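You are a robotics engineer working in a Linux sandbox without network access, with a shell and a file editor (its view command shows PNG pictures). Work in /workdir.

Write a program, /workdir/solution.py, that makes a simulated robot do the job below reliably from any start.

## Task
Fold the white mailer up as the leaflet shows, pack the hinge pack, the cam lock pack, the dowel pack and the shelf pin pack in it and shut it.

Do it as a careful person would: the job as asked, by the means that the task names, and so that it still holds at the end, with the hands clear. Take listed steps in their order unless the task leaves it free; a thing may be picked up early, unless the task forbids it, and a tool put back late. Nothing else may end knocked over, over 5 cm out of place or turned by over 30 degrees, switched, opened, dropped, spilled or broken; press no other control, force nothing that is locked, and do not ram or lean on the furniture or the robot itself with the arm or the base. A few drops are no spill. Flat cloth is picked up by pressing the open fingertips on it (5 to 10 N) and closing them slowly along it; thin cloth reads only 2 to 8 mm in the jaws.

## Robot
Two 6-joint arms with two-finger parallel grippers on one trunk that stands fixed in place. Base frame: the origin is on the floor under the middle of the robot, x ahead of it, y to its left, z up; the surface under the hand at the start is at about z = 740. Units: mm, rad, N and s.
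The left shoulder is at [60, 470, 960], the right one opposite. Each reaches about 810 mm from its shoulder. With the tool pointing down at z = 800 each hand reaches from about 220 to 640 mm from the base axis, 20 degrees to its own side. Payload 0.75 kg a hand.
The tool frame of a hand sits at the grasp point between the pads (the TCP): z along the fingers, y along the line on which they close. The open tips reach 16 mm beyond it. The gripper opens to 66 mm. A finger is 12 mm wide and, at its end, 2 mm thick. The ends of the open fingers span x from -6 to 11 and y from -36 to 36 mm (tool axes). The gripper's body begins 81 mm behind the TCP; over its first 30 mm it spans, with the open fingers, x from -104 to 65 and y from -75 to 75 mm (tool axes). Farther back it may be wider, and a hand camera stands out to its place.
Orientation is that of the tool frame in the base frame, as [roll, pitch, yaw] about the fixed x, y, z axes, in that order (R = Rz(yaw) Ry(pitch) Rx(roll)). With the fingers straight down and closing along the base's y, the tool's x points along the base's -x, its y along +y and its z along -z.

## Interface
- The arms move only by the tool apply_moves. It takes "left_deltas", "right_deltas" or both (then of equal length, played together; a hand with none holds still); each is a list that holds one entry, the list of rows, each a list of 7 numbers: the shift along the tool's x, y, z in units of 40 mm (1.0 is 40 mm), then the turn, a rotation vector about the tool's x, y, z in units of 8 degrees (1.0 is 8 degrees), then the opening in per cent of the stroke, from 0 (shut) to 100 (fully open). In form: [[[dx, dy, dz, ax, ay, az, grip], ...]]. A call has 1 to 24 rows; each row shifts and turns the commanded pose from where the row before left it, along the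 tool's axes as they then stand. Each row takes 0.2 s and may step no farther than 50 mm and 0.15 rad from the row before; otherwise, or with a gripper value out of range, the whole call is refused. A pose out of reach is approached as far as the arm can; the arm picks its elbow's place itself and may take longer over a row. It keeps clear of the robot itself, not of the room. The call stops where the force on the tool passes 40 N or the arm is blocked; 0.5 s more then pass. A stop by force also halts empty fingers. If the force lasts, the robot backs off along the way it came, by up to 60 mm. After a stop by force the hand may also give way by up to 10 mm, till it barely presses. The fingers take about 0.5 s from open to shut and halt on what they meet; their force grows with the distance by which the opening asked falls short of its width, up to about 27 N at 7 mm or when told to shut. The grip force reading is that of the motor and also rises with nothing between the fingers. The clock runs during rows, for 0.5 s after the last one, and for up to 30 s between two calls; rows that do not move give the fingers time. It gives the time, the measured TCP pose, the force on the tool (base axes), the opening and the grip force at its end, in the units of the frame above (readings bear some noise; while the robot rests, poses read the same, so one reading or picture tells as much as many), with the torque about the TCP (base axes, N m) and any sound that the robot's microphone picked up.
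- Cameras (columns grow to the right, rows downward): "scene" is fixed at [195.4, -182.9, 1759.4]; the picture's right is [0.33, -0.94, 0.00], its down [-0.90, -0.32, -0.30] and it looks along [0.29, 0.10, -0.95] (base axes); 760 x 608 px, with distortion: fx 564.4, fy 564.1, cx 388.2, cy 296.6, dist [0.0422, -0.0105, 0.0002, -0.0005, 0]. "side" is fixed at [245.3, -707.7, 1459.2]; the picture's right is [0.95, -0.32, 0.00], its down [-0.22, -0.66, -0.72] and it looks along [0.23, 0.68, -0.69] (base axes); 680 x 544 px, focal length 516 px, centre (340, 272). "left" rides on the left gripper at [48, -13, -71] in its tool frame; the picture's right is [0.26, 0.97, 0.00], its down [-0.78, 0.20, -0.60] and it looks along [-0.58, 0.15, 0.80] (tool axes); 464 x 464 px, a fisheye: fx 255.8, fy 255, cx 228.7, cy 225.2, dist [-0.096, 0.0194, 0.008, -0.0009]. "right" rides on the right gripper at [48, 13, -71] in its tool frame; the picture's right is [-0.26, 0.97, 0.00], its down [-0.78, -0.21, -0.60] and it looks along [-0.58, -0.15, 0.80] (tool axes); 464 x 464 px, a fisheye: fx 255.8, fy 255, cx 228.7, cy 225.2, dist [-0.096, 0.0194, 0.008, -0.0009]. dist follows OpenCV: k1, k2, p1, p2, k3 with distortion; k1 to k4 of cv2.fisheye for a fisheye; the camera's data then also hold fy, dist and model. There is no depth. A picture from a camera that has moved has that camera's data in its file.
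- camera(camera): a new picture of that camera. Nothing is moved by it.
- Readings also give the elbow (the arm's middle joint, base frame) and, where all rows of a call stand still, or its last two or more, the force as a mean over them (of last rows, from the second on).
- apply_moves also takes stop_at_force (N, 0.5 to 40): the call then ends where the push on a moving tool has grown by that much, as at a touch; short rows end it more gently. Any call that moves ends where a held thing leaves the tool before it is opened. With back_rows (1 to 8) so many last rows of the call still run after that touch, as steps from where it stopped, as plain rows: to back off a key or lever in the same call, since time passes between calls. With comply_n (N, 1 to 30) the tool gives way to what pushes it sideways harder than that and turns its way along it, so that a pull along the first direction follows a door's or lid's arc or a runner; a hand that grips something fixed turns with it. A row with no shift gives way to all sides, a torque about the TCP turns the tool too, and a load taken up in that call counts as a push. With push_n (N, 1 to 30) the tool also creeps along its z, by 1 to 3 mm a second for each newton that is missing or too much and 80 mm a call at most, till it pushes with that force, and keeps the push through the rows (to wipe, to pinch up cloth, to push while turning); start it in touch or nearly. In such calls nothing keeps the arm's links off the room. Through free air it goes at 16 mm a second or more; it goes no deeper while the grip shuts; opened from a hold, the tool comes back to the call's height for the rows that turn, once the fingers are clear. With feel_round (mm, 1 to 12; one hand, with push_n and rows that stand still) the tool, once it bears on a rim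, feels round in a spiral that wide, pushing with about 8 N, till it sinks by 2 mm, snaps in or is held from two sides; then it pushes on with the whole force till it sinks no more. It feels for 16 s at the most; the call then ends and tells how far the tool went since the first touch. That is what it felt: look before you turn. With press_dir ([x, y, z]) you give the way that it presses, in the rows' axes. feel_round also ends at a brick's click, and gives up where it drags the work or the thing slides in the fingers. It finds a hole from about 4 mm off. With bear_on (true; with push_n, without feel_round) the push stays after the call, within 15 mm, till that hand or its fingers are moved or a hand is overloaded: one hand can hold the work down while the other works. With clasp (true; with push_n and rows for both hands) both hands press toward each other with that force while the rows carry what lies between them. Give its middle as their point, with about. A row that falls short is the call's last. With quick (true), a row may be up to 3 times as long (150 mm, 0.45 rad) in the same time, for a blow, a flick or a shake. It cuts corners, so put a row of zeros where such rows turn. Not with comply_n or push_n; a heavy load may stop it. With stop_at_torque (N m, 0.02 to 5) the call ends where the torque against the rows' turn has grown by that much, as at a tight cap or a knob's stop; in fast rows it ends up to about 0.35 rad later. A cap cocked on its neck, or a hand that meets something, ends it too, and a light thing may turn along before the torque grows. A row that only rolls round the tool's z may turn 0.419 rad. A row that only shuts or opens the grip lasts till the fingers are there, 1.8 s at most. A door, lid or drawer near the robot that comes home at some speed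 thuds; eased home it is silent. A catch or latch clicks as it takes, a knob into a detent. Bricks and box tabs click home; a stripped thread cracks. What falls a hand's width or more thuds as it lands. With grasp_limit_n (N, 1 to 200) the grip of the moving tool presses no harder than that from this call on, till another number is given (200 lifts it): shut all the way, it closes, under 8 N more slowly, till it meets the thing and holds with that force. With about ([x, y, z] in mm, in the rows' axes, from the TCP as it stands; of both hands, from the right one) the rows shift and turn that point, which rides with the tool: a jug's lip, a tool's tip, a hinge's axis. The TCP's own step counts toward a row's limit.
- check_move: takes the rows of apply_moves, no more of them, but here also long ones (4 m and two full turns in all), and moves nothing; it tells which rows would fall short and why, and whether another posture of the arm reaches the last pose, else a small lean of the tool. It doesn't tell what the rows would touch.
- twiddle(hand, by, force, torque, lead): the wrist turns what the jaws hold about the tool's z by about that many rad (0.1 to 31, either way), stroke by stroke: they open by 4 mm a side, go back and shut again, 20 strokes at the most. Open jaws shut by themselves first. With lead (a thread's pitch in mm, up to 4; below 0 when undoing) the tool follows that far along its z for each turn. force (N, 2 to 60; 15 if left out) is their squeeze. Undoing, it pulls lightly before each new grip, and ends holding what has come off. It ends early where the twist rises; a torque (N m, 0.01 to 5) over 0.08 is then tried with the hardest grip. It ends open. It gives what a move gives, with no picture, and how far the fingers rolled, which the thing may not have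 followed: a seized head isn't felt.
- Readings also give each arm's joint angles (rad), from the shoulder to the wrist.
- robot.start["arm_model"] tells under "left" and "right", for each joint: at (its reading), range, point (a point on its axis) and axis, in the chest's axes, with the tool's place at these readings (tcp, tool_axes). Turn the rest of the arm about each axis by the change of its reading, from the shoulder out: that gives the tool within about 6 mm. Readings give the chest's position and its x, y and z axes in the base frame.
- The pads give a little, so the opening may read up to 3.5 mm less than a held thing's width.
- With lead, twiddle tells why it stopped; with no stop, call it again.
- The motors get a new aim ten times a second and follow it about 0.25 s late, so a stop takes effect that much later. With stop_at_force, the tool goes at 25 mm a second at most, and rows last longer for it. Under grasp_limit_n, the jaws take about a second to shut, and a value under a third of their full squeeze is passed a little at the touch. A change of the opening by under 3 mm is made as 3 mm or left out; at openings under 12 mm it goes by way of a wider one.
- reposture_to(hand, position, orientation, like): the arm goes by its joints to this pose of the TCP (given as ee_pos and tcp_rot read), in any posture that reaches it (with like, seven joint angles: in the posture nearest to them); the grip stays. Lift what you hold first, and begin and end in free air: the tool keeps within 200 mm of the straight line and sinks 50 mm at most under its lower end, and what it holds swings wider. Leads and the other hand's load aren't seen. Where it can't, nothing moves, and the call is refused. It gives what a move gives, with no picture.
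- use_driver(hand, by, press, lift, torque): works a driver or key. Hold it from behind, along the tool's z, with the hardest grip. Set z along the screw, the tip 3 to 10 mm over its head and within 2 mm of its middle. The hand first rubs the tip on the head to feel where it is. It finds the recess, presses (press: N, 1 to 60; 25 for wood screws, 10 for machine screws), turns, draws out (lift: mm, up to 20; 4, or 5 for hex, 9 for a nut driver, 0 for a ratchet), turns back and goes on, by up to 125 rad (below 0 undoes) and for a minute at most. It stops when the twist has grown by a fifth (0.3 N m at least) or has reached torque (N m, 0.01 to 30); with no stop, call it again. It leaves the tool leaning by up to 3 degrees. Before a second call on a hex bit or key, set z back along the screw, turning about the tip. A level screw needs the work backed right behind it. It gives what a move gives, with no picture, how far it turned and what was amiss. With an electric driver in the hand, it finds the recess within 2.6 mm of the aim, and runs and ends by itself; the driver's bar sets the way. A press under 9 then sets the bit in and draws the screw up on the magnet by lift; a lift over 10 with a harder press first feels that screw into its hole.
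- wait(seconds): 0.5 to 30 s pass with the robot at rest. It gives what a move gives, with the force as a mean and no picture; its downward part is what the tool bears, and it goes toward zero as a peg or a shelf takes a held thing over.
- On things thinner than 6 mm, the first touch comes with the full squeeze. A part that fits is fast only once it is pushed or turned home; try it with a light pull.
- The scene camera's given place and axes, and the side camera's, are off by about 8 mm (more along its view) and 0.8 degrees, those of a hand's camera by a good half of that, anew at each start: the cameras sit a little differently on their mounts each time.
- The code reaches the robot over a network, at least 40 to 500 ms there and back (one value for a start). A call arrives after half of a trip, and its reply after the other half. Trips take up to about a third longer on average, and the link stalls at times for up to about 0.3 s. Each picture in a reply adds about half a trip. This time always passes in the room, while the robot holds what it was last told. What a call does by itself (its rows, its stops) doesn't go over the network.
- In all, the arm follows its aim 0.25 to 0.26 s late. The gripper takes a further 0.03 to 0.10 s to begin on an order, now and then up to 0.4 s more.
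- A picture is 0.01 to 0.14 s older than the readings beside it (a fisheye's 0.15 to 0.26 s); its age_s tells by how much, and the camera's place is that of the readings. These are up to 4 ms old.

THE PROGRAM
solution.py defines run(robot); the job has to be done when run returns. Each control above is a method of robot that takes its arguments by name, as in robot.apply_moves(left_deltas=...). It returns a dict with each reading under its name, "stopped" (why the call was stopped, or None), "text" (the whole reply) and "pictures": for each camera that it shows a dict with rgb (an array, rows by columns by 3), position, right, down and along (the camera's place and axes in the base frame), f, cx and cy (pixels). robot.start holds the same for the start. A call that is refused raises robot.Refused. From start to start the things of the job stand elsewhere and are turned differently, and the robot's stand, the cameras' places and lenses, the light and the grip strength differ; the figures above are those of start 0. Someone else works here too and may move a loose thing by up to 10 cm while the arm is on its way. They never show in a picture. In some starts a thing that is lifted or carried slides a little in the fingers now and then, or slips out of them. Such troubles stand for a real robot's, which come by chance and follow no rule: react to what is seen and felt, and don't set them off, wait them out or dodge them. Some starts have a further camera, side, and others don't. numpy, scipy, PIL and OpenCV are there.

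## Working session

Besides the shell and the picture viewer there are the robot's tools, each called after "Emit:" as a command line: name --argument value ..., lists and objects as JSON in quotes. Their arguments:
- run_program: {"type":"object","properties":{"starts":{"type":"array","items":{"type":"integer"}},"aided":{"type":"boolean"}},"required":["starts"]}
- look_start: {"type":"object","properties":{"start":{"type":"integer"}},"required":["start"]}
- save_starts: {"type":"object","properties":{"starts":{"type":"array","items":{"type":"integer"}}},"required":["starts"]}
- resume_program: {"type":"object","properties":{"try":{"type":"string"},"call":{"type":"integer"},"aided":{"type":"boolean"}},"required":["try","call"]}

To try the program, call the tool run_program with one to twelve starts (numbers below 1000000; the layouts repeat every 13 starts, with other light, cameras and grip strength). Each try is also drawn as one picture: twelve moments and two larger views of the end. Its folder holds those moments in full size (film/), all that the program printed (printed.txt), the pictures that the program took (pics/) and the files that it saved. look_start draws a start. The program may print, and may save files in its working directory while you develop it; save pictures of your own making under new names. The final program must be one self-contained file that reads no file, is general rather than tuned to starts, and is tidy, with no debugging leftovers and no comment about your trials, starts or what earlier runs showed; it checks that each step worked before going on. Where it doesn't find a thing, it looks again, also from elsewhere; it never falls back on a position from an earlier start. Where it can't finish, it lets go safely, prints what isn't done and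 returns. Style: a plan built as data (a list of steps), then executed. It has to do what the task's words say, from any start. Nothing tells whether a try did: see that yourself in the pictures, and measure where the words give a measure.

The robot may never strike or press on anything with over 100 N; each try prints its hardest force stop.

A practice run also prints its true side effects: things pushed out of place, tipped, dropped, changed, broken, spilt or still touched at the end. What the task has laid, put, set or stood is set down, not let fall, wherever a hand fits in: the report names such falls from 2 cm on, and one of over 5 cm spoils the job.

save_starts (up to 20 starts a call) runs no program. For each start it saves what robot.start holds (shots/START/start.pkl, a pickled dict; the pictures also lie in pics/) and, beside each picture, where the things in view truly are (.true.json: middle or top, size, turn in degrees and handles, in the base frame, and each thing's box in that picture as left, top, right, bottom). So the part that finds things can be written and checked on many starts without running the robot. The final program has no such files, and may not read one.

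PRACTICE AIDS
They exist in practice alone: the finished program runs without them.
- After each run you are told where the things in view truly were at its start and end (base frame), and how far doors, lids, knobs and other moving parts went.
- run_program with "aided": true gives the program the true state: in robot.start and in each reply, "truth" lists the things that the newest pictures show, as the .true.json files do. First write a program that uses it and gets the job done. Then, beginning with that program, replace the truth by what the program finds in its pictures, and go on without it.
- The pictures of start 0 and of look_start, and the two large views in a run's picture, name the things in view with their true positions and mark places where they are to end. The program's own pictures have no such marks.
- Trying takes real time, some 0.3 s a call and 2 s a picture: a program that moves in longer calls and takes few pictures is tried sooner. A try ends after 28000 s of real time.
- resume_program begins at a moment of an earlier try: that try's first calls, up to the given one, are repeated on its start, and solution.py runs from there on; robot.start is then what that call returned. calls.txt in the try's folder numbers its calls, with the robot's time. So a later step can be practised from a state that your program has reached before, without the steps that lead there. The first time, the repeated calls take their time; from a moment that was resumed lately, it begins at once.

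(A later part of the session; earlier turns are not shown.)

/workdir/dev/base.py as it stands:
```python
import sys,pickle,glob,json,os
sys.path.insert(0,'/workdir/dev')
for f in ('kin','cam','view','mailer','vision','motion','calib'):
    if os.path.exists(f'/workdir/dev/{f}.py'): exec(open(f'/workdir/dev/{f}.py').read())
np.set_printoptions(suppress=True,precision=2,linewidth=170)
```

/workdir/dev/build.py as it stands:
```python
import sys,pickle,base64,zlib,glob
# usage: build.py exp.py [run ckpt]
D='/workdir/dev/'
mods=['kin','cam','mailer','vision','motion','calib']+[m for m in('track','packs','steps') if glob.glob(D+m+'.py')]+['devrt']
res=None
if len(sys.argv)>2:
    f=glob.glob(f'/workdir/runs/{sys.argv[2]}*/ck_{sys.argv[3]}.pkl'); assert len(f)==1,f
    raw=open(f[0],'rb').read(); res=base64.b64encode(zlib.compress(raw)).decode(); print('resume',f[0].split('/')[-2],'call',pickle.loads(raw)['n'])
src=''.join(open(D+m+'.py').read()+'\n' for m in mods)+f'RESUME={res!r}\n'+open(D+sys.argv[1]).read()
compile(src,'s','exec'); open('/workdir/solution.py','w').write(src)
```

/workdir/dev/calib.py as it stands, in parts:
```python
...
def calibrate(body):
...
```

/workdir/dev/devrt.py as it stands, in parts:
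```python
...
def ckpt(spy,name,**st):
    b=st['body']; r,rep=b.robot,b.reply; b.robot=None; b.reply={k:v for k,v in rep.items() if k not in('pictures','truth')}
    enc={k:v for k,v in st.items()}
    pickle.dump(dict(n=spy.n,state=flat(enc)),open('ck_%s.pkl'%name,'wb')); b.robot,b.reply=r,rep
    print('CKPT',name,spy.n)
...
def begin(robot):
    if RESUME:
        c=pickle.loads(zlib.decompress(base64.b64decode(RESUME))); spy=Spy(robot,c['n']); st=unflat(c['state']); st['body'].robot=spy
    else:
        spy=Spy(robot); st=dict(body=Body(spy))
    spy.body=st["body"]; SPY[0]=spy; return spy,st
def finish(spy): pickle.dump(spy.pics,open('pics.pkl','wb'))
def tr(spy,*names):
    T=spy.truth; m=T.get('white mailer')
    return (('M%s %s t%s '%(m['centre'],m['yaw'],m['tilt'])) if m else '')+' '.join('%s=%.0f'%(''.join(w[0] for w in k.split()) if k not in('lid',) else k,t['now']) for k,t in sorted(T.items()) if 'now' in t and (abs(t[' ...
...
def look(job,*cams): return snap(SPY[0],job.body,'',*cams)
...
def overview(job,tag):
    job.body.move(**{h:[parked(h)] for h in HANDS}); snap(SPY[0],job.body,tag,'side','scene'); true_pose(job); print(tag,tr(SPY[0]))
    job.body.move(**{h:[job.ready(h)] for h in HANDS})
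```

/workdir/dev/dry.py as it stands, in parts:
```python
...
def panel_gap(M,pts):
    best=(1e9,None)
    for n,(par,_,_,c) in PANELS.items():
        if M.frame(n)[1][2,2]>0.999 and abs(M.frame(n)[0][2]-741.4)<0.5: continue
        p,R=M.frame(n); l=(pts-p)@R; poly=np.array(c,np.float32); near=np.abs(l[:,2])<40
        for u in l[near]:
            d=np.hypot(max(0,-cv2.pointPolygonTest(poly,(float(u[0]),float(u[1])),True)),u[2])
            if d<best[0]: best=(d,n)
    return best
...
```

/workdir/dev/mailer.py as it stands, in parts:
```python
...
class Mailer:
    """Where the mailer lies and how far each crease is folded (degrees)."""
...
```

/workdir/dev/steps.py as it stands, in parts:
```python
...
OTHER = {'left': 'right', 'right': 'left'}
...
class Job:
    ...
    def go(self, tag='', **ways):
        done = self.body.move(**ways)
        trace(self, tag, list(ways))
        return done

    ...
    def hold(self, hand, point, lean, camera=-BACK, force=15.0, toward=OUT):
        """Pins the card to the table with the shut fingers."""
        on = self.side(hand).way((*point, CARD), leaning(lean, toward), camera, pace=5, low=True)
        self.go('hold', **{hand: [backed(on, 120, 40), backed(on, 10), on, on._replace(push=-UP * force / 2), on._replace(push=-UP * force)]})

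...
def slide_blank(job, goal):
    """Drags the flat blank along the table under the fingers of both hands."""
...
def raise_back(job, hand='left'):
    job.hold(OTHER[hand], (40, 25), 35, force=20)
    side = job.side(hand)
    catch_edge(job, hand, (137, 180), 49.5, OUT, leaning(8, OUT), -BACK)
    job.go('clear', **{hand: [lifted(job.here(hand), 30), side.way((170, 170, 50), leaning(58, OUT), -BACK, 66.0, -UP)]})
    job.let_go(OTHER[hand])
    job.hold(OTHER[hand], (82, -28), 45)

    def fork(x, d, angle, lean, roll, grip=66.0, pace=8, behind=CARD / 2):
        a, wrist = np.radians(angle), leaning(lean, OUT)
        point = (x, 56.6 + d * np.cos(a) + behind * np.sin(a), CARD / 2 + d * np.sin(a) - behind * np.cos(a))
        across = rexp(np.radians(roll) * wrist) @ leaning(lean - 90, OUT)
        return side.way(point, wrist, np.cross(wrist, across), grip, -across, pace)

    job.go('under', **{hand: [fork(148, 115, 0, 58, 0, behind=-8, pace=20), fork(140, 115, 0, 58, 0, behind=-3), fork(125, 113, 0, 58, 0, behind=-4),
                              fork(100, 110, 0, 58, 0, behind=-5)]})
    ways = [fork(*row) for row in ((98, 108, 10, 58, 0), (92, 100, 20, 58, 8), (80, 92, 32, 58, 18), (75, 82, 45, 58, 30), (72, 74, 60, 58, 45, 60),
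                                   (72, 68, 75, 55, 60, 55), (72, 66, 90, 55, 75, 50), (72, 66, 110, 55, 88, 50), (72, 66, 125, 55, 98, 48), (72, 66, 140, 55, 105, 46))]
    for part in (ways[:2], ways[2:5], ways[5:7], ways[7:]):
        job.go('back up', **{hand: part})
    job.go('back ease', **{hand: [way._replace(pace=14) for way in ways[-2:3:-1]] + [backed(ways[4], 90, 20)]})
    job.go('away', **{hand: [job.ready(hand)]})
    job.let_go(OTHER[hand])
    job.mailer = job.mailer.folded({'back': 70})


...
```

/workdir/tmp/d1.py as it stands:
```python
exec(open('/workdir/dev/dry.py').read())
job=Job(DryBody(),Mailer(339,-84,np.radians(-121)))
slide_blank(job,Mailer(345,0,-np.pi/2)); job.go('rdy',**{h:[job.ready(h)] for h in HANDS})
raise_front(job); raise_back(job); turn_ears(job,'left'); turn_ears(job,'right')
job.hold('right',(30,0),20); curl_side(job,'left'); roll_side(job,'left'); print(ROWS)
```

```bash
cd /workdir && cat dev/kin.py dev/cam.py dev/vision.py dev/calib.py dev/view.py
```

```text
import numpy as np
from scipy.spatial.transform import Rotation as Rot

HANDS = ('left', 'right')
SIDE = {'left': -1.0, 'right': 1.0}
UPPER_ARM = np.array([59.6, 0.0, 300.0])
FOREARM, HAND = 300.0, 199.8
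Q_LOW = np.array([-3.054, -1.815, 0.035, -3.054, -1.832, -3.054])
Q_HIGH = np.array([3.054, 1.221, 3.106, 3.054, 2.199, 3.054])


def rz(a):
    c, s = np.cos(a), np.sin(a)
    return np.array([[c, -s, 0], [s, c, 0], [0, 0, 1.0]])


def ry(a):
    c, s = np.cos(a), np.sin(a)
    return np.array([[c, 0, s], [0, 1.0, 0], [-s, 0, c]])


def rx(a):
    c, s = np.cos(a), np.sin(a)
    return np.array([[1.0, 0, 0], [0, c, -s], [0, s, c]])


def rexp(v):
    return Rot.from_rotvec(np.asarray(v, float)).as_matrix()


def rlog(R):
    return Rot.from_matrix(R).as_rotvec()


def unit(v):
    v = np.asarray(v, float)
    return v / np.linalg.norm(v)


def shoulder(hand):
    return np.array([60.0, -470.0 * SIDE[hand], 960.0])


def chain(hand, q):
    """Points on the six joint axes, the axes, and the tool's pose."""
    s = SIDE[hand]
    R1 = rz(s * q[0])
    R2 = R1 @ ry(q[1])
    R3 = R2 @ ry(q[2])
    R4 = R3 @ rz(s * q[3])
    R5 = R4 @ ry(q[4])
    R6 = R5 @ rz(s * q[5])
    S = shoulder(hand)
    E = S + R2 @ UPPER_ARM
    W = E + R3[:, 2] * FOREARM
    points = np.array([S, S, E, W, W, W])
    axes = np.array([s * R1[:, 2], R1[:, 1], R1[:, 1], s * R3[:, 2], R4[:, 1], s * R5[:, 2]])
    return points, axes, W + R6[:, 2] * HAND, R6


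def fk(hand, q):
    return chain(hand, q)[2:]


def jacobian(hand, q):
    points, axes, p, _ = chain(hand, q)
    return np.vstack([np.cross(axes, p - points).T, axes.T])


def weight_torques(hand, q):
    """About how hard the arm's own weight loads each joint (N m)."""
    points, axes, p, R = chain(hand, q)
    S, E, W = points[[0, 2, 3]]
    torques = np.zeros(6)
    for mass, middle, joints in ((0.8, S + 0.7 * (E - S), 2), (0.75, E + 0.55 * (W - E), 4), (1.0, p + R @ [-12, 0, -110], 6)):
        torques[:joints] += np.sum(axes * np.cross(middle - points, [0, 0, -0.00981 * mass]), 1)[:joints]
    return torques


def ik(hand, p, R):
    """Elbow-up, wrist-down joint angles for a tool pose (the nearest ones if it is out of reach)."""
    s = SIDE[hand]
    w = np.asarray(p, float) - R[:, 2] * HAND - shoulder(hand)
    azimuth = np.arctan2(w[1], w[0])
    r, d = np.hypot(w[0], w[1]), np.linalg.norm(w)
    a, bend = np.linalg.norm(UPPER_ARM), np.arctan2(UPPER_ARM[0], UPPER_ARM[2])
    elbow = np.arccos(np.clip((d * d - a * a - FOREARM ** 2) / (2 * a * FOREARM), -1, 1))
    lift = np.arctan2(r, w[2]) - np.arctan2(FOREARM * np.sin(elbow), a + FOREARM * np.cos(elbow)) - bend
    elbow += bend
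    M = (rz(azimuth) @ ry(lift + elbow)).T @ R
    return np.array([s * azimuth, lift, elbow, s * np.arctan2(M[1, 2], M[0, 2]),
                     np.arccos(np.clip(M[2, 2], -1, 1)), s * np.arctan2(M[2, 1], -M[2, 0])])


def joints_of(reply, hand):
    return np.delete(np.array(reply[hand + '_joint angles'], float), 2)


def pose_of(reply, hand):
    return (np.array(reply[hand + '_ee_pos'], float),
            Rot.from_euler('xyz', reply[hand + '_tcp_rot']).as_matrix())
import cv2


class View:
    """A picture with the pose and lens of its camera."""

    def __init__(self, picture, pose=None):
        self.rgb = picture['rgb']
        self.focal = np.array([picture['f'], picture.get('fy', picture['f'])], float)
        self.centre = np.array([picture['cx'], picture['cy']], float)
        self.fisheye = picture.get('model') == 'fisheye'
        self.dist = np.array(picture.get('dist', np.zeros(5)), float)
        if pose is None:
            u, _, vt = np.linalg.svd(np.column_stack([picture['right'], picture['down'], picture['along']]))
            pose = np.array(picture['position'], float), u @ vt
        self.p, self.R = pose

    def project(self, points, pose=None):
        p, R = pose or (self.p, self.R)
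        c = (np.asarray(points, float) - p) @ R
        k = self.dist
        if self.fisheye:
            r = np.maximum(np.hypot(c[..., 0], c[..., 1]), 1e-9)
            t = np.minimum(np.arctan2(r, c[..., 2]), 1.6)
            t2 = t * t
            xy = c[..., :2] * (t * (1 + t2 * (k[0] + t2 * (k[1] + t2 * (k[2] + t2 * k[3])))) / r)[..., None]
        else:
            x, y = c[..., 0] / c[..., 2], c[..., 1] / c[..., 2]
            r2 = x * x + y * y
            g = 1 + r2 * (k[0] + r2 * (k[1] + r2 * k[4]))
            xy = np.stack([x * g + 2 * k[2] * x * y + k[3] * (r2 + 2 * x * x),
                           y * g + k[2] * (r2 + 2 * y * y) + 2 * k[3] * x * y], -1)
        return xy * self.focal + self.centre

    def rays(self, pixels):
        xy = ((np.asarray(pixels, float) - self.centre) / self.focal).reshape(-1, 1, 2)
        if self.fisheye:
            xy = cv2.fisheye.undistortPoints(xy, np.eye(3), self.dist)
        else:
            xy = cv2.undistortPoints(xy, np.eye(3), self.dist)
        d = np.column_stack([xy.reshape(-1, 2), np.ones(len(xy))]) @ self.R.T
        return d / np.linalg.norm(d, axis=1, keepdims=True)

    def on_plane(self, pixels, z):
        d = self.rays(pixels)
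        return self.p + d * ((z - self.p[2]) / d[:, 2:])

    def sample(self, points, image=None):
        uv = self.project(points).astype(np.float32)
        return cv2.remap(self.rgb if image is None else image, uv[..., 0], uv[..., 1], cv2.INTER_LINEAR)
# ---------------------------------------------------------------- seeing
from scipy.optimize import least_squares

FINGER_EDGES = np.array([(7.8, 0.5, 16.4), (-2.1, 0.05, 15.6), (19, 25.5, -39), (-26.5, 6.9, -52.5)])
POSE_SCALE = np.array([1, 1, 1, 0.005, 0.005, 0.005])


def pixels_at(image, uv):
    flat = uv.reshape(-1, uv.shape[-2], 2).astype(np.float32)
    return cv2.remap(image, flat[..., 0], flat[..., 1], cv2.INTER_LINEAR).reshape(uv.shape[:-1] + image.shape[2:])


def nudged(pose, x):
    return pose[0] + x[:3], rexp(x[3:6]) @ pose[1]


def card_images(view):
    """How white each pixel is (1 for lit card), and where no part of the robot is in the way."""
    smooth = cv2.GaussianBlur(view.rgb.astype(np.float32), (0, 0), 0.7)
    white = 0.6 * smooth[..., 2] + 0.4 * smooth[..., 1]
    level = np.percentile(white, 97)
    dark = cv2.morphologyEx((smooth.max(2) < 0.36 * level).astype(np.uint8), cv2.MORPH_OPEN, np.ones((7, 7), np.uint8))
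    return white / level, 1 - cv2.dilate(dark, np.ones((7, 7), np.uint8)).astype(np.float32)


def find_edges(view, pose, image, clear, points, tangents, inside, reach, contrast=0.05):
    """Searches across each model edge for the steepest fall in the image, seen from inside."""
    uv = view.project(points, pose)
    t = view.project(points + 0.5 * tangents, pose) - uv
    t /= np.linalg.norm(t, axis=1, keepdims=True) + 1e-9
    n = np.column_stack([t[:, 1], -t[:, 0]])
    n *= np.where(np.sum(n * (uv - view.project(inside, pose)), 1) < 0, -1, 1)[:, None]
    s = np.arange(-reach - 1, reach + 1.01, 0.5)
    line = uv[:, None] + n[:, None] * s[None, :, None]
    profile = sum(pixels_at(image, line + k * t[:, None]) for k in (-1, 0, 1)) / 3
    free = pixels_at(clear, line) > 0.99
    fall = (profile[:, :-2] - profile[:, 2:]) * (free[:, :-2] & free[:, 2:])
    k = np.clip(np.argmax(fall * (1 - 0.3 * (s[1:-1] / (reach + 1)) ** 2), 1), 1, fall.shape[1] - 2)
    a, b, c = (fall[np.arange(len(k)), k + j] for j in (-1, 0, 1))
    offset = s[k + 1] + 0.25 * np.clip((a - c) / np.minimum(a - 2 * b + c, -1e-6), -2, 2)
    found = (b > contrast) & (a > 0) & (c > 0) & (b >= a) & (b >= c) & free[:, len(s) // 2]
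    return uv + n * offset[:, None], n, found


def fit_camera(view, pose, image, clear, points, tangents, inside, reaches, leash=None):
    """Moves a camera's pose till known edges lie on the picture's. Gives pose, information, inliers."""
    first = pose
    for reach in reaches:
        target, n, found = find_edges(view, pose, image, clear, points, tangents, inside, reach)
        if found.sum() < 15:
            return pose, np.zeros((6, 6)), 0

        def misfit(x):
            p, R = nudged(pose, x)
            gaps = np.sum((view.project(points[found], (p, R)) - target[found]) * n[found], 1)
            return np.r_[gaps, 0 * x if leash is None else np.r_[p - first[0], rlog(R @ first[1].T)] * leash]

        fit = least_squares(misfit, np.zeros(6), loss='cauchy', f_scale=reach / 4, x_scale=POSE_SCALE)
        pose = nudged(pose, fit.x)
    return pose, fit.jac[:-6].T @ fit.jac[:-6], int(np.sum(np.abs(fit.fun[:-6]) < 0.7))


def camera_from_blank(view, mailer, search):
    """The true pose of a camera, from its picture of the flat blank. search: degrees to try."""
    white, clear = card_images(view)
    points, normals = outline_samples()
    points, normals = mailer.at(points), mailer.along(normals)
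    pose = view.p, view.R
    for step, count in ((2.0, int(search / 2)), (0.7, 2 if search else 0)):
        angles = np.radians(step * np.arange(-count, count + 1))
        pairs = np.stack([points - 3 * step * normals, points + 3 * step * normals])[:, ::2]
        pivot = pose[0] + pose[1] @ [0, -15, 80]
        turns = Rot.from_rotvec(np.stack(np.meshgrid(angles, angles, angles), -1).reshape(-1, 3)).as_matrix()
        poses = [(pivot + turn @ (pose[0] - pivot), turn @ pose[1]) for turn in turns]

        def contrast(candidate):
            uv = view.project(pairs, candidate)
            inner, outer = pixels_at(white, uv)
            return np.sum(np.clip(inner - outer, -0.2, 0.2) * pixels_at(clear, uv).min(0))

        pose = max(poses, key=contrast)
    return fit_camera(view, pose, white, clear, points, np.cross([0, 0, 1.0], normals), points - normals, (10, 7, 4, 3, 2))


def camera_from_fingers(view, mount, opening):
    """The true pose of a hand camera in its tool frame, from the outline of the open fingers."""
    near, far, back, root = FINGER_EDGES
    points, tangents, inside = [], [], []
    for s in (1, -1):
        flip, shift = np.array([1, s, 1]), np.array([0, opening / 2, 0])
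        for a, b, parts in ((near, far, (0.25, 0.5, 0.75)), (near, back, np.linspace(0.06, 0.7, 10)),
                            (far, root, np.linspace(0.06, 0.8, 10))):
            for u in parts:
                points.append((a + u * (b - a) + shift) * flip)
                tangents.append(unit(b - a) * flip)
                inside.append((FINGER_EDGES.mean(0) + shift) * flip)
    grey = cv2.GaussianBlur(view.rgb.astype(np.float32).mean(2), (0, 0), 0.7)
    darkness = -np.minimum(grey / np.percentile(grey, 90), 0.62)
    pose = mount
    for image, reaches in ((darkness, (28, 20, 12, 6)), (-grey / np.percentile(grey, 90), (3, 2))):
        pose, information, count = fit_camera(view, pose, image, np.ones_like(grey), np.array(points), np.array(tangents),
                                              np.array(inside), reaches, 0.15 / np.array([4, 4, 4, 0.006, 0.006, 0.006]))
    return pose, information, count


def top_view(view, z, x_range, y_range, mm):
    """The picture laid out on a level plane: rows along x, columns along y."""
    x, y = np.meshgrid(np.arange(*x_range, mm), np.arange(*y_range, mm), indexing='ij')
    return np.stack([x, y, np.full(x.shape, z)], -1)


def find_blank(view):
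    """Searches a fixed camera's picture for the flat blank. Gives the mailer and the share of its outline seen."""
    white, clear = card_images(view)
    mm = 4.0
    grid = top_view(view, TABLE + CARD, (-200, 1100), (-800, 800), mm)
    white, clear = view.sample(grid, white), view.sample(grid, clear) > 0.99
    points, normals = outline_samples(8.0)
    best = (-np.inf, None)
    xs, ys = np.meshgrid(np.arange(200, 600, mm), np.arange(-300, 300, mm), indexing='ij')
    i0, j0 = np.rint((np.array([200, -300]) - grid[0, 0, :2]) / mm).astype(int)
    for yaw in np.radians(np.arange(-180, 180, 3.0)):
        inner, outer = (np.rint((points + d * normals) @ rz(yaw).T / mm).astype(int) for d in (-7, 7))
        score = np.zeros(xs.shape, np.float32)
        for a, b in zip(inner, outer):
            wa, wb = (np.s_[i0 + c[0]:i0 + c[0] + xs.shape[0], j0 + c[1]:j0 + c[1] + xs.shape[1]] for c in (a, b))
            score += np.clip(white[wa] - white[wb], -0.15, 0.15) * (clear[wa] & clear[wb])
        k = np.unravel_index(np.argmax(score), score.shape)
        if score[k] > best[0]:
            best = score[k], Mailer(xs[k], ys[k], yaw)
    return best[1], best[0] / (0.15 * len(points))

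# ---------------------------------------------------------------- calibrating on the flat blank

ARM_SPREAD = np.r_[0.02, 0.02, 0.02, 0.07, 0.07, 0.07, 6, 6, 3, 0.005, 0.005, 0.002, 4, 4, 4.5, 0.006, 0.006, 0.006]
CAMERA_SPREAD = np.r_[8, 8, 12, 0.012, 0.012, 0.012]


def whitener(information, floor):
    spread = 0.3 ** 2 * np.linalg.inv(information + np.diag(1e-6 / POSE_SCALE ** 2)) + np.diag(np.square(floor))
    return np.linalg.inv(np.linalg.cholesky(spread))


def pose_gap(a, b):
    return np.r_[a[0] - b[0], rlog(a[1] @ b[1].T)]


class Calibration:
    """Joins pictures of the blank and of the fingers into the errors of the arms and the cameras."""

    def __init__(self, body, mailer):
        self.body, self.mailer = body, mailer
        self.sightings, self.mounts, self.given = [], [], {}

    def add_blank(self, camera, view, search):
        pose, information, count = camera_from_blank(view, self.mailer, search)
        if count < 90:
            return False
        if camera in self.body.arms:
            q, floor = self.body.arms[camera].reading, [0.3] * 3 + [0.0012] * 3
        else:
            q, floor = None, [0.1] * 3 + [0.0001] * 3
            self.given.setdefault(camera, (view.p, view.R))
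        self.sightings.append((camera, q, self.mailer.frame(), pose, whitener(information, floor)))
        return True

    def add_fingers(self, hand, view):
        pose, information, count = camera_from_fingers(view, self.body.arms[hand].mount(), self.body.reply[hand + '_opening'])
        if count >= 30:
            self.mounts.append((hand, pose, whitener(information, [0.5] * 3 + [0.004] * 3)))

    def solve(self):
        arms, cameras = self.body.arms, list(self.given)

        def unpack(x):
            errors = {hand: x[3 + 18 * i:21 + 18 * i] * ARM_SPREAD for i, hand in enumerate(HANDS)}
            fixed = {c: nudged(self.given[c], x[39 + 6 * i:45 + 6 * i] * CAMERA_SPREAD) for i, c in enumerate(cameras)}
            return Mailer(x[0], x[1], x[2] / 100), errors, fixed

        def misfit(x):
            mailer, errors, fixed = unpack(x)
            p, R = mailer.frame()
            parts = [x[3:]]
            for camera, q, (p0, R0), seen, weight in self.sightings:
                c, C = fixed[camera] if q is None else arms[camera].camera(q, errors[camera])
                parts.append(weight @ pose_gap((p0 + R0 @ R.T @ (c - p), R0 @ R.T @ C), seen))
            for hand, seen, weight in self.mounts:
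                parts.append(weight @ pose_gap(arms[hand].mount(errors[hand]), seen))
            return np.concatenate(parts)

        x = np.r_[self.mailer.x, self.mailer.y, self.mailer.yaw * 100, np.zeros(36 + 6 * len(cameras))]
        x = least_squares(misfit, x).x
        fit = least_squares(misfit, x, loss='soft_l1', f_scale=2.0)
        self.mailer, errors, fixed = unpack(fit.x)
        self.body.fixed.update(fixed)
        for hand in HANDS:
            arms[hand].errors = errors[hand]
        return np.abs(fit.fun[len(x) - 3:]).reshape(-1, 6).max(1)


def parked(hand):
    return Way(np.array([290.0, -480 * SIDE[hand], 985.0]), DOWN, 66.0, 40.0)


def survey_ways(arm, mailer):
    """Poses with very different wrist angles from which the hand camera sees the blank."""
    s, ways = SIDE[arm.hand], []
    middle = mailer.at((0, 50, 0))
    for heading, lean, tilt, distance in ((0.9, 0.35, 0.0, 250), (0.0, 0.15, 0.35, 200), (-0.3, 0.0, 0.2, 130), (0.8, 0.1, -0.4, 170),
                                          (1.9, 0.15, 0.25, 160), (1.7, 0.55, -0.1, 130), (1.1, -0.2, 0.0, 120)):
        R = rz(s * heading) @ ry(-lean) @ rx(s * tilt) @ DOWN
        p = middle - R @ [-0.42, 0, 0.9] * distance
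        p[0], p[2] = max(p[0], 260), max(p[2], 850)
        while arm.room(p, R) < 0.1 and np.linalg.norm(p - middle) < 400:
            p = p + 10 * unit(shoulder(arm.hand) + [200, 0, 0] - p)
        if arm.room(p, R) >= 0.1:
            ways.append(Way(p, R, 66.0, 40.0))
    return ways


def calibrate(body):
    for hand, arm in body.arms.items():
        body.reposture(hand, arm.joints(*parked(hand)[:2]))
    scene = body.look('scene')
    mailer, share = find_blank(scene)
    calibration = Calibration(body, mailer)
    if share < 0.4 or not calibration.add_blank('scene', scene, 0):
        raise Unfinished('the flat mailer was not found')
    calibration.solve()
    if 'side' in body.fixed:
        calibration.add_blank('side', body.look('side'), 0)
    for hand, arm in body.arms.items():
        for i, way in enumerate(survey_ways(arm, calibration.mailer)):
            body.move(**{hand: [way] * 3})
            arm.learn_softness()
            view = body.look(hand)
            if i < 2:
                calibration.add_fingers(hand, view)
            calibration.add_blank(hand, view, 12 if i == 0 else 6)
            gaps = calibration.solve()
        body.move(**{hand: [parked(hand)]})
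    print('calibration', gaps.round(1))
    return calibration.mailer

import cv2, numpy as np, pickle, sys
def sheet(ims,cols,path,w=None,labels=None):
    out=[]
    for i,im in enumerate(ims):
        im=np.ascontiguousarray(im[...,::-1])
        if w: im=cv2.resize(im,(w,int(im.shape[0]*w/im.shape[1])),interpolation=cv2.INTER_AREA if w<im.shape[1] else cv2.INTER_CUBIC)
        cv2.putText(im,str(labels[i] if labels else i),(5,18),0,0.55,(0,255,255),2); out.append(im)
    H=max(o.shape[0] for o in out); W=max(o.shape[1] for o in out)
    out=[cv2.copyMakeBorder(o,0,H-o.shape[0],0,W-o.shape[1],0) for o in out]
    while len(out)%cols: out.append(np.zeros_like(out[0]))
    cv2.imwrite(path,np.vstack([np.hstack(out[i:i+cols]) for i in range(0,len(out),cols)]))
```

```bash
cd /workdir && sed -i 's/best=(1e9,None)/best=(1e9,"")/' dev/dry.py && python3 tmp/d1.py; cat dev/exp8.py dev/exp7.py
```

```text
over         l+r rows  16 room 0.28(j4) step 0.17 table  73 plat  42 hands 111 body - fingers -
slide        l+r rows  16 room 0.25(j4) step 0.07 table  63 plat  42 hands 111 body - fingers -
off          l+r rows  16 room 0.45(j4) step 0.12 table  63 plat  98 hands 126 body - fingers -
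rdy          l+r rows   7 room 0.88(j4) step 0.11 table 212 plat 112 hands 390 body - fingers -
hold         r rows  12 room 0.47(j4) step 0.18 table  39 plat  96 hands 279 body - fingers -
beside       l rows  13 room 0.54(j4) step 0.08 table  77 plat  -4 hands  76 body - fingers -
touch        l rows   7 room 0.51(j4) step 0.01 table  67 plat -12 hands  72 body - fingers -
catch        l rows   9 room 0.53(j4) step 0.01 table  71 plat  -6 hands  68 body - fingers -
ease         l rows   4 room 0.54(j4) step 0.03 table  79 plat  -7 hands  69 body - fingers -
front over   l rows  22 room 0.52(j4) step 0.02 table  69 plat -10 hands  37 body - fingers -
front back   l rows  21 room 0.62(j1) step 0.08 table  92 plat  24 hands  37 body - fingers -
let go       r rows  10 room 0.47(j4) step 0.18 table  39 plat  96 hands 279 body - fingers -
hold         r rows  12 room 0.49(j4) step 0.17 table  39 plat  96 hands 266 body - fingers -
beside       l rows  10 room 0.19(j1) step 0.33 table  86 plat 109 hands 124 body - fingers -
touch        l rows   7 room 0.16(j1) step 0.01 table  76 plat 141 hands 122 body - fingers -
catch        l rows   9 room 0.16(j1) step 0.01 table  80 plat 144 hands 116 body - fingers -
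ease         l rows   4 room 0.18(j1) step 0.05 table  88 plat 150 hands 117 body - fingers -
clear        l rows  10 room 0.26(j1) step 0.15 table  64 plat 167 hands 131 body - fingers -
let go       r rows  10 room 0.49(j4) step 0.17 table  39 plat  96 hands 199 body - fingers -
hold         r rows  14 room 0.57(j4) step 0.28 table  18 plat  75 hands 281 body 6 right front ear fingers -
under        l rows  11 room 0.29(j1) step 0.04 table  18 plat 148 hands 217 body - fingers -
back up      l rows   8 room 0.31(j1) step 0.03 table  27 plat 153 hands 200 body - fingers -
back up      l rows  25 room 0.40(j1) step 0.03 table  47 plat 145 hands 153 body - fingers -
back up      l rows  21 room 0.58(j1) step 0.03 table  61 plat 117 hands 154 body - fingers -
back up      l rows  21 room 0.18(j5) step 0.04 table  28 plat  67 hands 158 body - fingers 11 left front ear
back ease    l rows  29 room 0.25(j5) step 0.07 table  33 plat  71 hands 152 body - fingers -
away         l rows   7 room 0.72(j4) step 0.26 table 131 plat 100 hands 253 body - fingers -
let go       r rows  11 room 0.57(j4) step 0.28 table  18 plat  75 hands 322 body 6 right front ear fingers -
hold         r rows  14 room 0.51(j1) step 0.12 table  65 plat  92 hands 222 body 0 lid fingers -
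ear in       l rows  27 room 0.34(j4) step 0.56 table  48 plat   2 hands  34 body 28 left wing fingers 0 left front ear
ear back     l rows   8 room 0.34(j4) step 0.33 table  70 plat  53 hands  42 body 28 left wing fingers -
ear in       l rows  27 room 0.45(j4) step 0.11 table  45 plat  82 hands  32 body 0 left wing fingers 0 left back ear
ear back     l rows   8 room 0.45(j4) step 0.22 table  71 plat 116 hands  41 body 0 left wing fingers -
away         l rows   4 room 0.62(j4) step 0.21 table 153 plat  95 hands 170 body - fingers -
let go       r rows  12 room 0.51(j1) step 0.12 table  65 plat  92 hands 222 body 0 lid fingers -
hold         l rows  14 room 0.51(j1) step 0.12 table  65 plat  92 hands 222 body 0 lid fingers -
ear in       r rows  27 room 0.34(j4) step 0.56 table  48 plat   2 hands  34 body 28 right wing fingers 0 right front ear
ear back     r rows   8 room 0.34(j4) step 0.33 table  70 plat  53 hands  42 body 28 right wing fingers -
ear in       r rows  27 room 0.45(j4) step 0.11 table  45 plat  82 hands  32 body 0 right wing fingers 0 right back ear
ear back     r rows   8 room 0.45(j4) step 0.22 table  71 plat 116 hands  41 body 0 right wing fingers -
away         r rows   4 room 0.62(j4) step 0.21 table 153 plat  95 hands 170 body - fingers -
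let go       l rows  12 room 0.51(j1) step 0.12 table  65 plat  92 hands 222 body 0 lid fingers -
hold         r rows  14 room 0.50(j1) step 0.12 table  65 plat  95 hands 224 body 0 right wing fingers -
beside       l rows   6 room 0.60(j4) step 0.17 table  86 plat  91 hands 121 body - fingers -
touch        l rows   7 room 0.58(j4) step 0.01 table  76 plat 103 hands 117 body - fingers -
catch        l rows   9 room 0.60(j4) step 0.02 table  82 plat 103 hands 103 body 26 left wing fingers -
ease         l rows   5 room 0.60(j4) step 0.03 table  88 plat 103 hands 108 body - fingers -
curl         l rows  17 room 0.60(j4) step 0.04 table  84 plat 103 hands  88 body 19 left wing fingers -
curl         l rows   6 room 0.59(j4) step 0.03 table 117 plat 103 hands  58 body 19 left wing fingers -
curl         l rows  11 room 0.60(j4) step 0.02 table 123 plat 103 hands   3 body 4 left wing fingers -
curl back    l rows  10 room 0.60(j4) step 0.06 table 130 plat 103 hands  11 body 12 left wing fingers -
fork         l rows   7 room 0.71(j4) step 0.24 table  56 plat 103 hands 156 body - fingers -
roll         l rows   7 room 0.64(j4) step 0.02 table  56 plat 103 hands 127 body - fingers -
roll         l rows   7 room 0.59(j4) step 0.02 table  58 plat 103 hands  79 body 3 left wing fingers 7 left front ear
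roll         l rows  24 room 0.50(j4) step 0.08 table  67 plat 103 hands  22 body 0 left wing fingers 7 left front ear
roll         l rows  14 room 0.53(j1) step 0.01 table  92 plat 103 hands   4 body 0 left wing fingers 3 left back ear
roll         l rows   4 room 0.53(j1) step 0.01 table  89 plat 103 hands   5 body 1 lid fingers 2 left back ear
squeeze      l rows   4 room 0.53(j1) step 0.00 table  89 plat 103 hands   9 body 1 lid fingers 3 left back ear
open         l rows   3 room 0.53(j1) step 0.00 table  89 plat 103 hands   9 body 1 lid fingers 3 left back ear
up           l rows  11 room 0.56(j1) step 0.20 table 102 plat  91 hands   9 body 1 lid fingers 6 left front ear
[728]
def run(robot):
    spy,st=begin(robot); b=st['body']
    try:
        for cam,g in (((0,0,1),66),((0,1,0),66),((0,0,1),0)):
            for h in HANDS:
                a=b.arms[h]; R=aimed((0.6,SIDE[h]*0.5,0),np.array(cam)*[1,SIDE[h],1]); R=aimed(R[:,2],-R[:,0])
                b.reposture(h,a.joints(np.array([560,-SIDE[h]*140,1080.]),R))
            b.play({h:[(b.arms[h].aim,g,np.zeros(3))]*3 for h in HANDS})
            snap(spy,b,'g%d'%g,'scene','side')
    finally: finish(spy)
def run(robot):
    spy,st=begin(robot); b=st['body']
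    try:
        M=st['M']
        def W(x,y,z,R,pace=30,push=(0,0,0),grip=0): return Way(M.at((x,y,z-CARD/2))-R@[0,grip/2,0],R,grip,pace,M.along(push))
        def A(panel,ang,pt,R,pace=6,push=(0,0,0),grip=0):
            m=M.folded({panel:ang}); return Way(m.at(pt,panel)-R@[0,grip/2,0],R,grip,pace,M.along(push))
        Rh=aimed(M.along((-0.6,0.2,-1)),M.along((0,-1,0)))
        b.move(right=[W(20,85,120,Rh),W(20,85,15,Rh),W(20,85,3,Rh,5),W(20,85,3,Rh,5,(0,0,-5)),W(20,85,3,Rh,5,(0,0,-12))]); rep(spy,b,M,'hold',['right'])
        t=np.radians(8); R=aimed(M.along((np.sin(t),0,-np.cos(t))),M.along((0,-1,0))); G=66
        b.move(left=[W(-152,82,80,R,grip=G),W(-152,82,10,R,grip=G)]); snap(spy,b,'pre','left')
        b.move(left=[W(-152,82,0,R,4,(0,0,-1),G)]); rep(spy,b,M,'down',['left'])
        b.move(left=[W(-147,82,0,R,2,(1,0,-1),G),W(-147,82,0,R,2,(4,0,-3),G)]); rep(spy,b,M,'in',['left'])
        P='left back ear'
        for a0,a1 in ((0,15),(15,25),(25,35)):
            b.move(left=[A(P,a,(-147,82,-1.4),R,4,(4,0,0),G) for a in np.linspace(a0,a1,4)[1:]]); rep(spy,b,M,'carry %d'%a1,['left'])
        b.move(left=[A(P,20,(-160,82,-0.7),R,grip=G)]); rep(spy,b,M,'free',['left'])
        t=np.radians(30); Rv=aimed(M.along((np.sin(t),0,-np.cos(t))),M.along((0,-1,0)))
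        for top in (45,70,90,120,150,175):
            now=spy.truth[P]['now']
            if now<3: break
            ways=[W(-160,80,2+0.2*now,Rv,15,grip=G),W(-147,80,2+0.2*now,Rv,5,grip=G)] if now<25 else [W(-160,80,10,Rv,15,grip=G)]
            b.move(left=ways+[A(P,a,(-140,80,-2),Rv,6,grip=G) for a in np.linspace(max(now,15),top,10)]); rep(spy,b,M,'push %d'%top,['left'])
            snap(spy,b,'p%d'%top,'left')
            b.move(left=[A(P,a,(-140,80,-2),Rv,12,grip=G) for a in np.linspace(top,20,10)]+[W(-160,80,15,Rv,grip=G)]); rep(spy,b,M,'free',['left'])
        b.note(spy.wait(seconds=30)); rep(spy,b,M,'wait',['left'])
    finally: finish(spy)
```

View /workdir/start0/pics/000_scene.png

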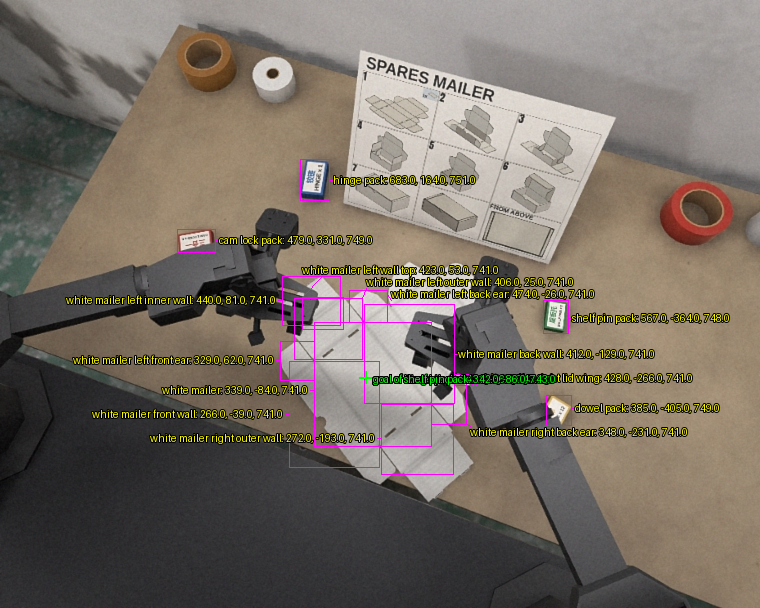

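View /workdir/tmp/leaf.png

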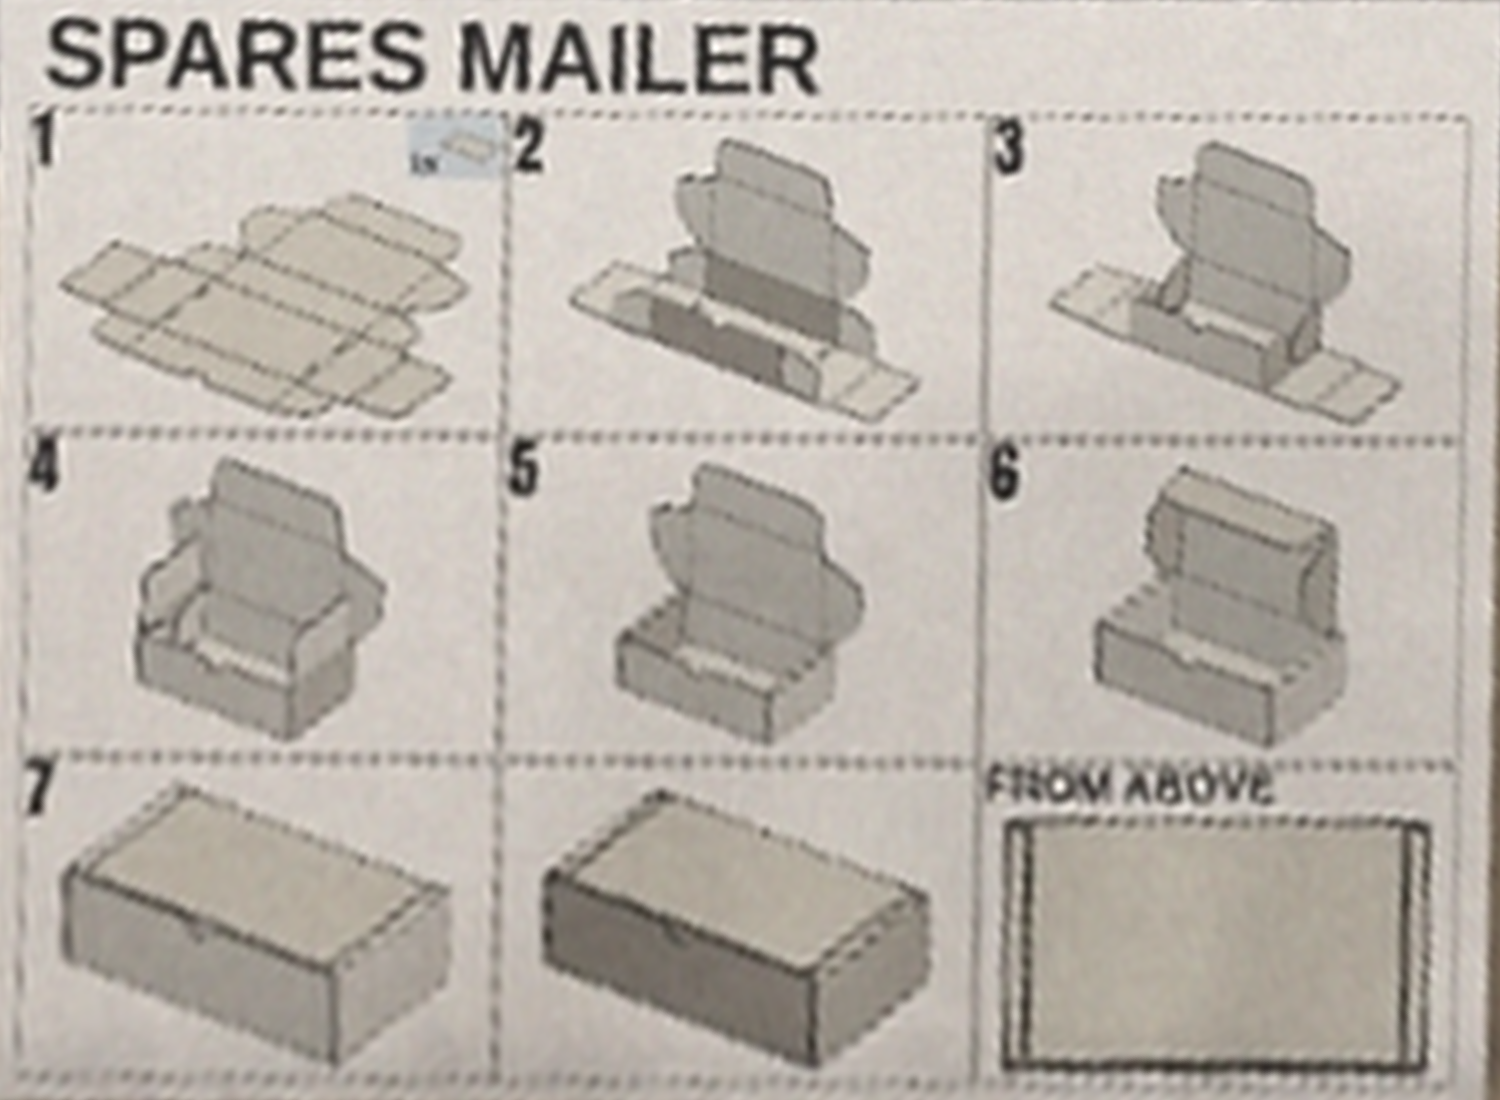

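```bash
cd /workdir && cat tmp/lay.py && python3 tmp/lay.py
```

```text
exec(open('dev/base.py').read())
ims=[]
for s in range(13):
    T={}
    for f in glob.glob(f'shots/{s}/pics/*.true.json'):
        J=json.load(open(f)); J=J if isinstance(J,list) else J.get('things',J)
        for t in J: T[t['name']]=t
    if s==0: print({k:v for k,v in T.items() if 'pack' in k or k=='white mailer' or 'inside' in k or 'leaf' in k})
    m=T['white mailer']; print(s,m['centre'][:2],m['yaw'],[(k[:3],v['centre'][:2],v['yaw']) for k,v in sorted(T.items()) if k.endswith('pack') and 'goal' not in k])
    S=pickle.load(open(f'shots/{s}/start.pkl','rb')); v=View(S['pictures']['scene'])
    g=top_view(v,741,(100,900),(-600,600),3.0)[::-1,::-1]; im=v.sample(g).copy()
    M=Mailer(340,0,-np.pi/2); o=M.at([(x,y,0) for x,y in mirrored(HALF_OUTLINE)])
    cv2.polylines(im,[np.column_stack([(600-o[:,1])/3,(900-o[:,0])/3]).astype(np.int32)],True,(255,0,0),1); ims.append(im)
sheet(ims,4,'tmp/s.png')
{'white mailer': {'name': 'white mailer', 'centre': [339.0, -84.0, 741.0], 'size': [196.0, 113.0, 3.0], 'yaw': -121.0, 'tilt': 0, 'foot_top_z': [740.0, 743.0], 'box': [30, -5, 207, 171]}, 'hinge pack': {'name': 'hinge pack', 'centre': [683.0, 164.0, 751.0], 'size': [76.0, 45.0, 22.0], 'yaw': 13.0, 'tilt': 0, 'foot_top_z': [740.0, 762.0], 'box': [203, 286, 230, 318]}, 'white mailer inside': {'name': 'white mailer inside', 'top': [342.0, -86.0, 743.0], 'size': [152.0, 86.0], 'yaw': -121.0}, 'cam lock pack': {'name': 'cam lock pack', 'centre': [479.0, 331.0, 749.0], 'size': [64.0, 40.0, 18.0], 'yaw': 121.0, 'tilt': 0, 'foot_top_z': [740.0, 758.0]}, 'dowel pack': {'name': 'dowel pack', 'centre': [385.0, -405.0, 749.0], 'size': [68.0, 38.0, 18.0], 'yaw': -13.0, 'tilt': 0, 'foot_top_z': [740.0, 758.0], 'box':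 [-26, 80, -5, 124]}, 'shelf pin pack': {'name': 'shelf pin pack', 'centre': [567.0, -364.0, 748.0], 'size': [55.0, 36.0, 17.0], 'yaw': 8.0, 'tilt': 0, 'foot_top_z': [740.0, 757.0]}}
0 [339.0, -84.0] -121.0 [('cam', [479.0, 331.0], 121.0), ('dow', [385.0, -405.0], -13.0), ('hin', [683.0, 164.0], 13.0), ('she', [567.0, -364.0], 8.0)]
1 [302.0, 1.0] -111.0 [('cam', [456.0, 302.0], 85.0), ('dow', [433.0, -359.0], 56.0), ('hin', [290.0, 371.0], -83.0), ('she', [510.0, -232.0], -66.0)]
2 [353.0, 53.0] -97.0 [('cam', [542.0, 285.0], 39.0), ('dow', [350.0, -240.0], 116.0), ('hin', [400.0, 411.0], 124.0), ('she', [462.0, -212.0], 41.0)]
3 [356.0, -56.0] -76.0 [('cam', [251.0, 288.0], -109.0), ('dow', [251.0, -309.0], 49.0), ('hin', [509.0, 297.0], -142.0), ('she', [547.0, -317.0], -9.0)]
4 [330.0, 42.0] -86.0 [('cam', [442.0, 282.0], 2.0), ('dow', [369.0, -250.0], 126.0), ('hin', [310.0, 368.0], -146.0), ('she', [506.0, -282.0], -17.0)]
5 [366.0, -1.0] -57.0 [('cam', [416.0, 372.0], -59.0), ('dow', [467.0, -377.0], 127.0), ('hin', [447.0, 282.0], 172.0), ('she', [529.0, -250.0], 14.0)]
6 [357.0, -32.0] -115.0 [('cam', [401.0, 339.0], 7.0), ('dow', [488.0, -304.0], -102.0), ('hin', [526.0, 344.0], -166.0), ('she', [260.0, -329.0], 141.0)]
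7 [331.0, -77.0] -79.0 [('cam', [455.0, 289.0], 99.0), ('dow', [312.0, -379.0], -11.0), ('hin', [374.0, 339.0], 109.0), ('she', [450.0, -321.0], -158.0)]
8 [311.0, 79.0] -127.0 [('cam', [458.0, 341.0], 115.0), ('dow', [369.0, -223.0], 82.0), ('hin', [431.0, 451.0], -54.0), ('she', [522.0, -258.0], 5.0)]
9 [355.0, 50.0] -94.0 [('cam', [477.0, 402.0], 91.0), ('dow', [315.0, -303.0], 132.0), ('hin', [574.0, 369.0], -149.0), ('she', [462.0, -208.0], 160.0)]
10 [369.0, 10.0] -57.0 [('cam', [550.0, 311.0], -87.0), ('dow', [435.0, -266.0], 14.0), ('hin', [669.0, 235.0], -156.0), ('she', [444.0, -342.0], -43.0)]
11 [318.0, 57.0] -115.0 [('cam', [372.0, 356.0], 152.0), ('dow', [240.0, -283.0], 128.0), ('hin', [585.0, 295.0], -37.0), ('she', [572.0, -230.0], -81.0)]
12 [334.0, -58.0] -102.0 [('cam', [534.0, 303.0], 19.0), ('dow', [509.0, -427.0], -140.0), ('hin', [334.0, 317.0], -4.0), ('she', [469.0, -291.0], 36.0)]
```

View /workdir/tmp/s.png

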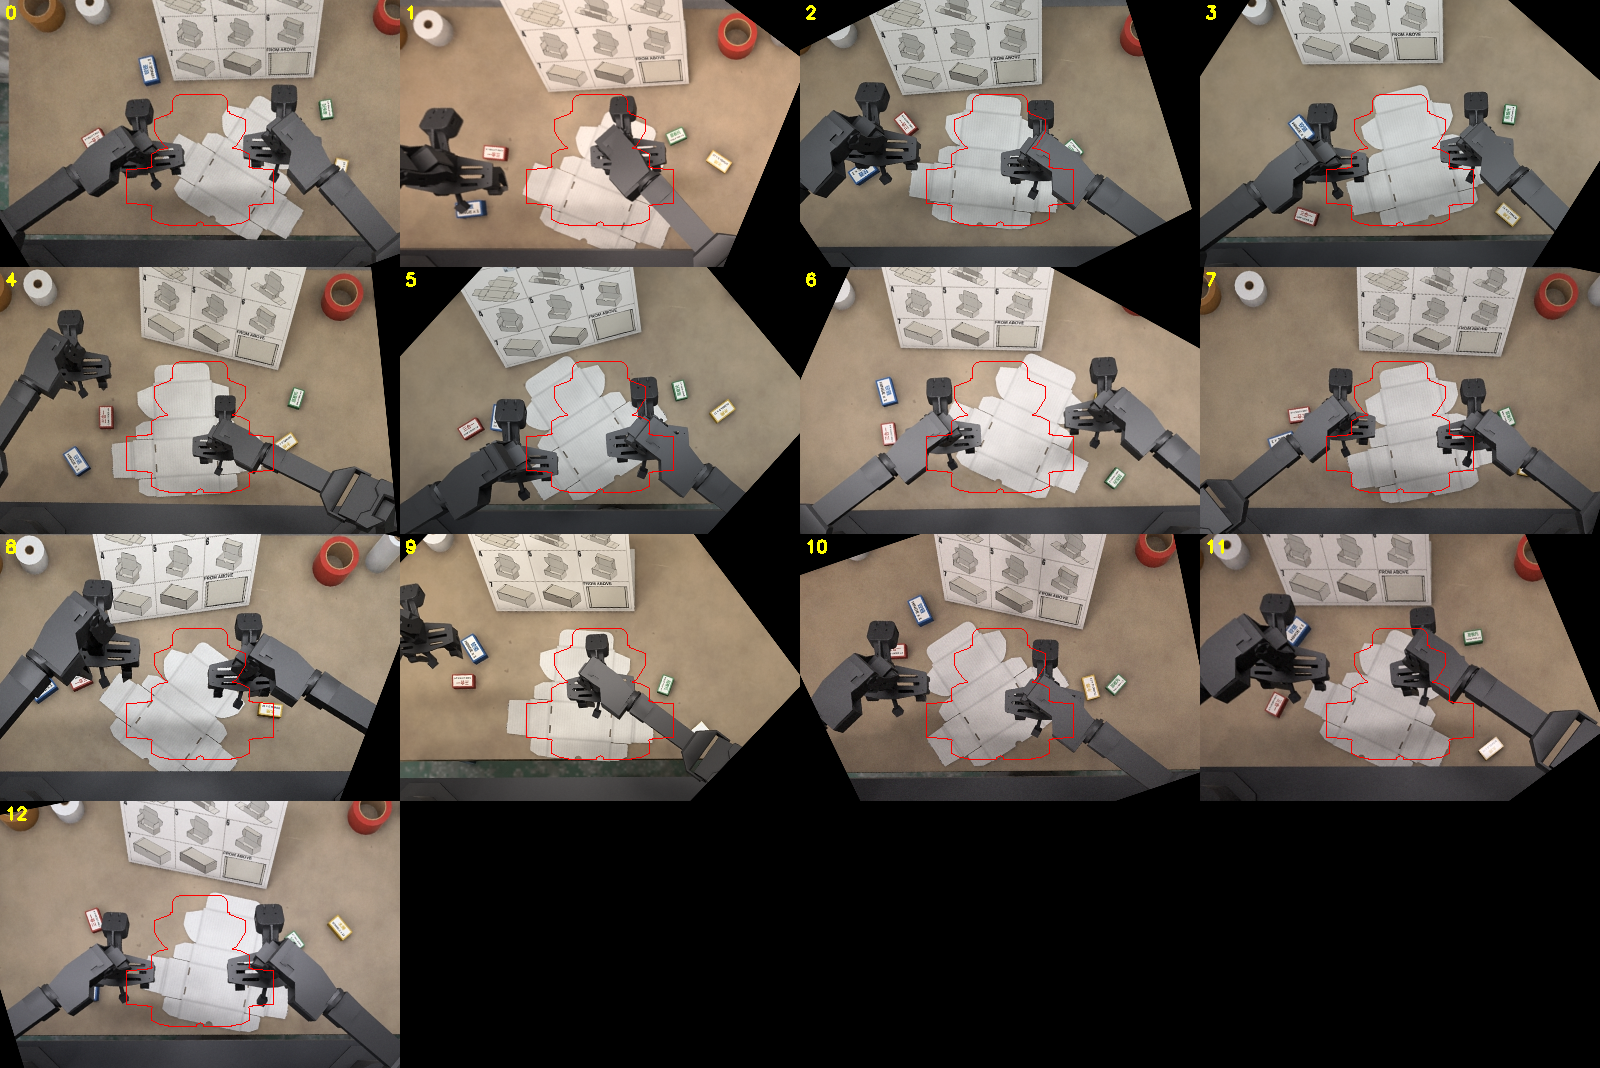

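```bash
cd /workdir/dev && cat > exp9.py <<'E'
def run(robot):
    spy,st=begin(robot); b=st['body']
    try:
        M=calibrate(b); job=Job(b,M); print(M.x,M.y,np.degrees(M.yaw),tr(spy))
        ckpt(spy,'cal',body=b,M=M)
        slide_blank(job,Mailer(338,0,-np.pi/2))
        overview(job,'slid'); ckpt(spy,'slid',body=b,M=job.mailer)
        raise_back(job)
        overview(job,'back'); ckpt(spy,'back',body=b,M=job.mailer)
    finally: finish(spy)
E
python3 - <<'E'
s=open('steps.py').read()
s=s.replace("""        job.go('back up', **{hand: part})
""","""        job.go('back up', **{hand: part})
        look(job, 'side')
""").replace("job.hold(OTHER[hand], (82, -28), 45)","job.hold(OTHER[hand], (82, -28), 40)")
open('steps.py','w').write(s)
E
python3 build.py exp9.py
```

```text
(no output)
```

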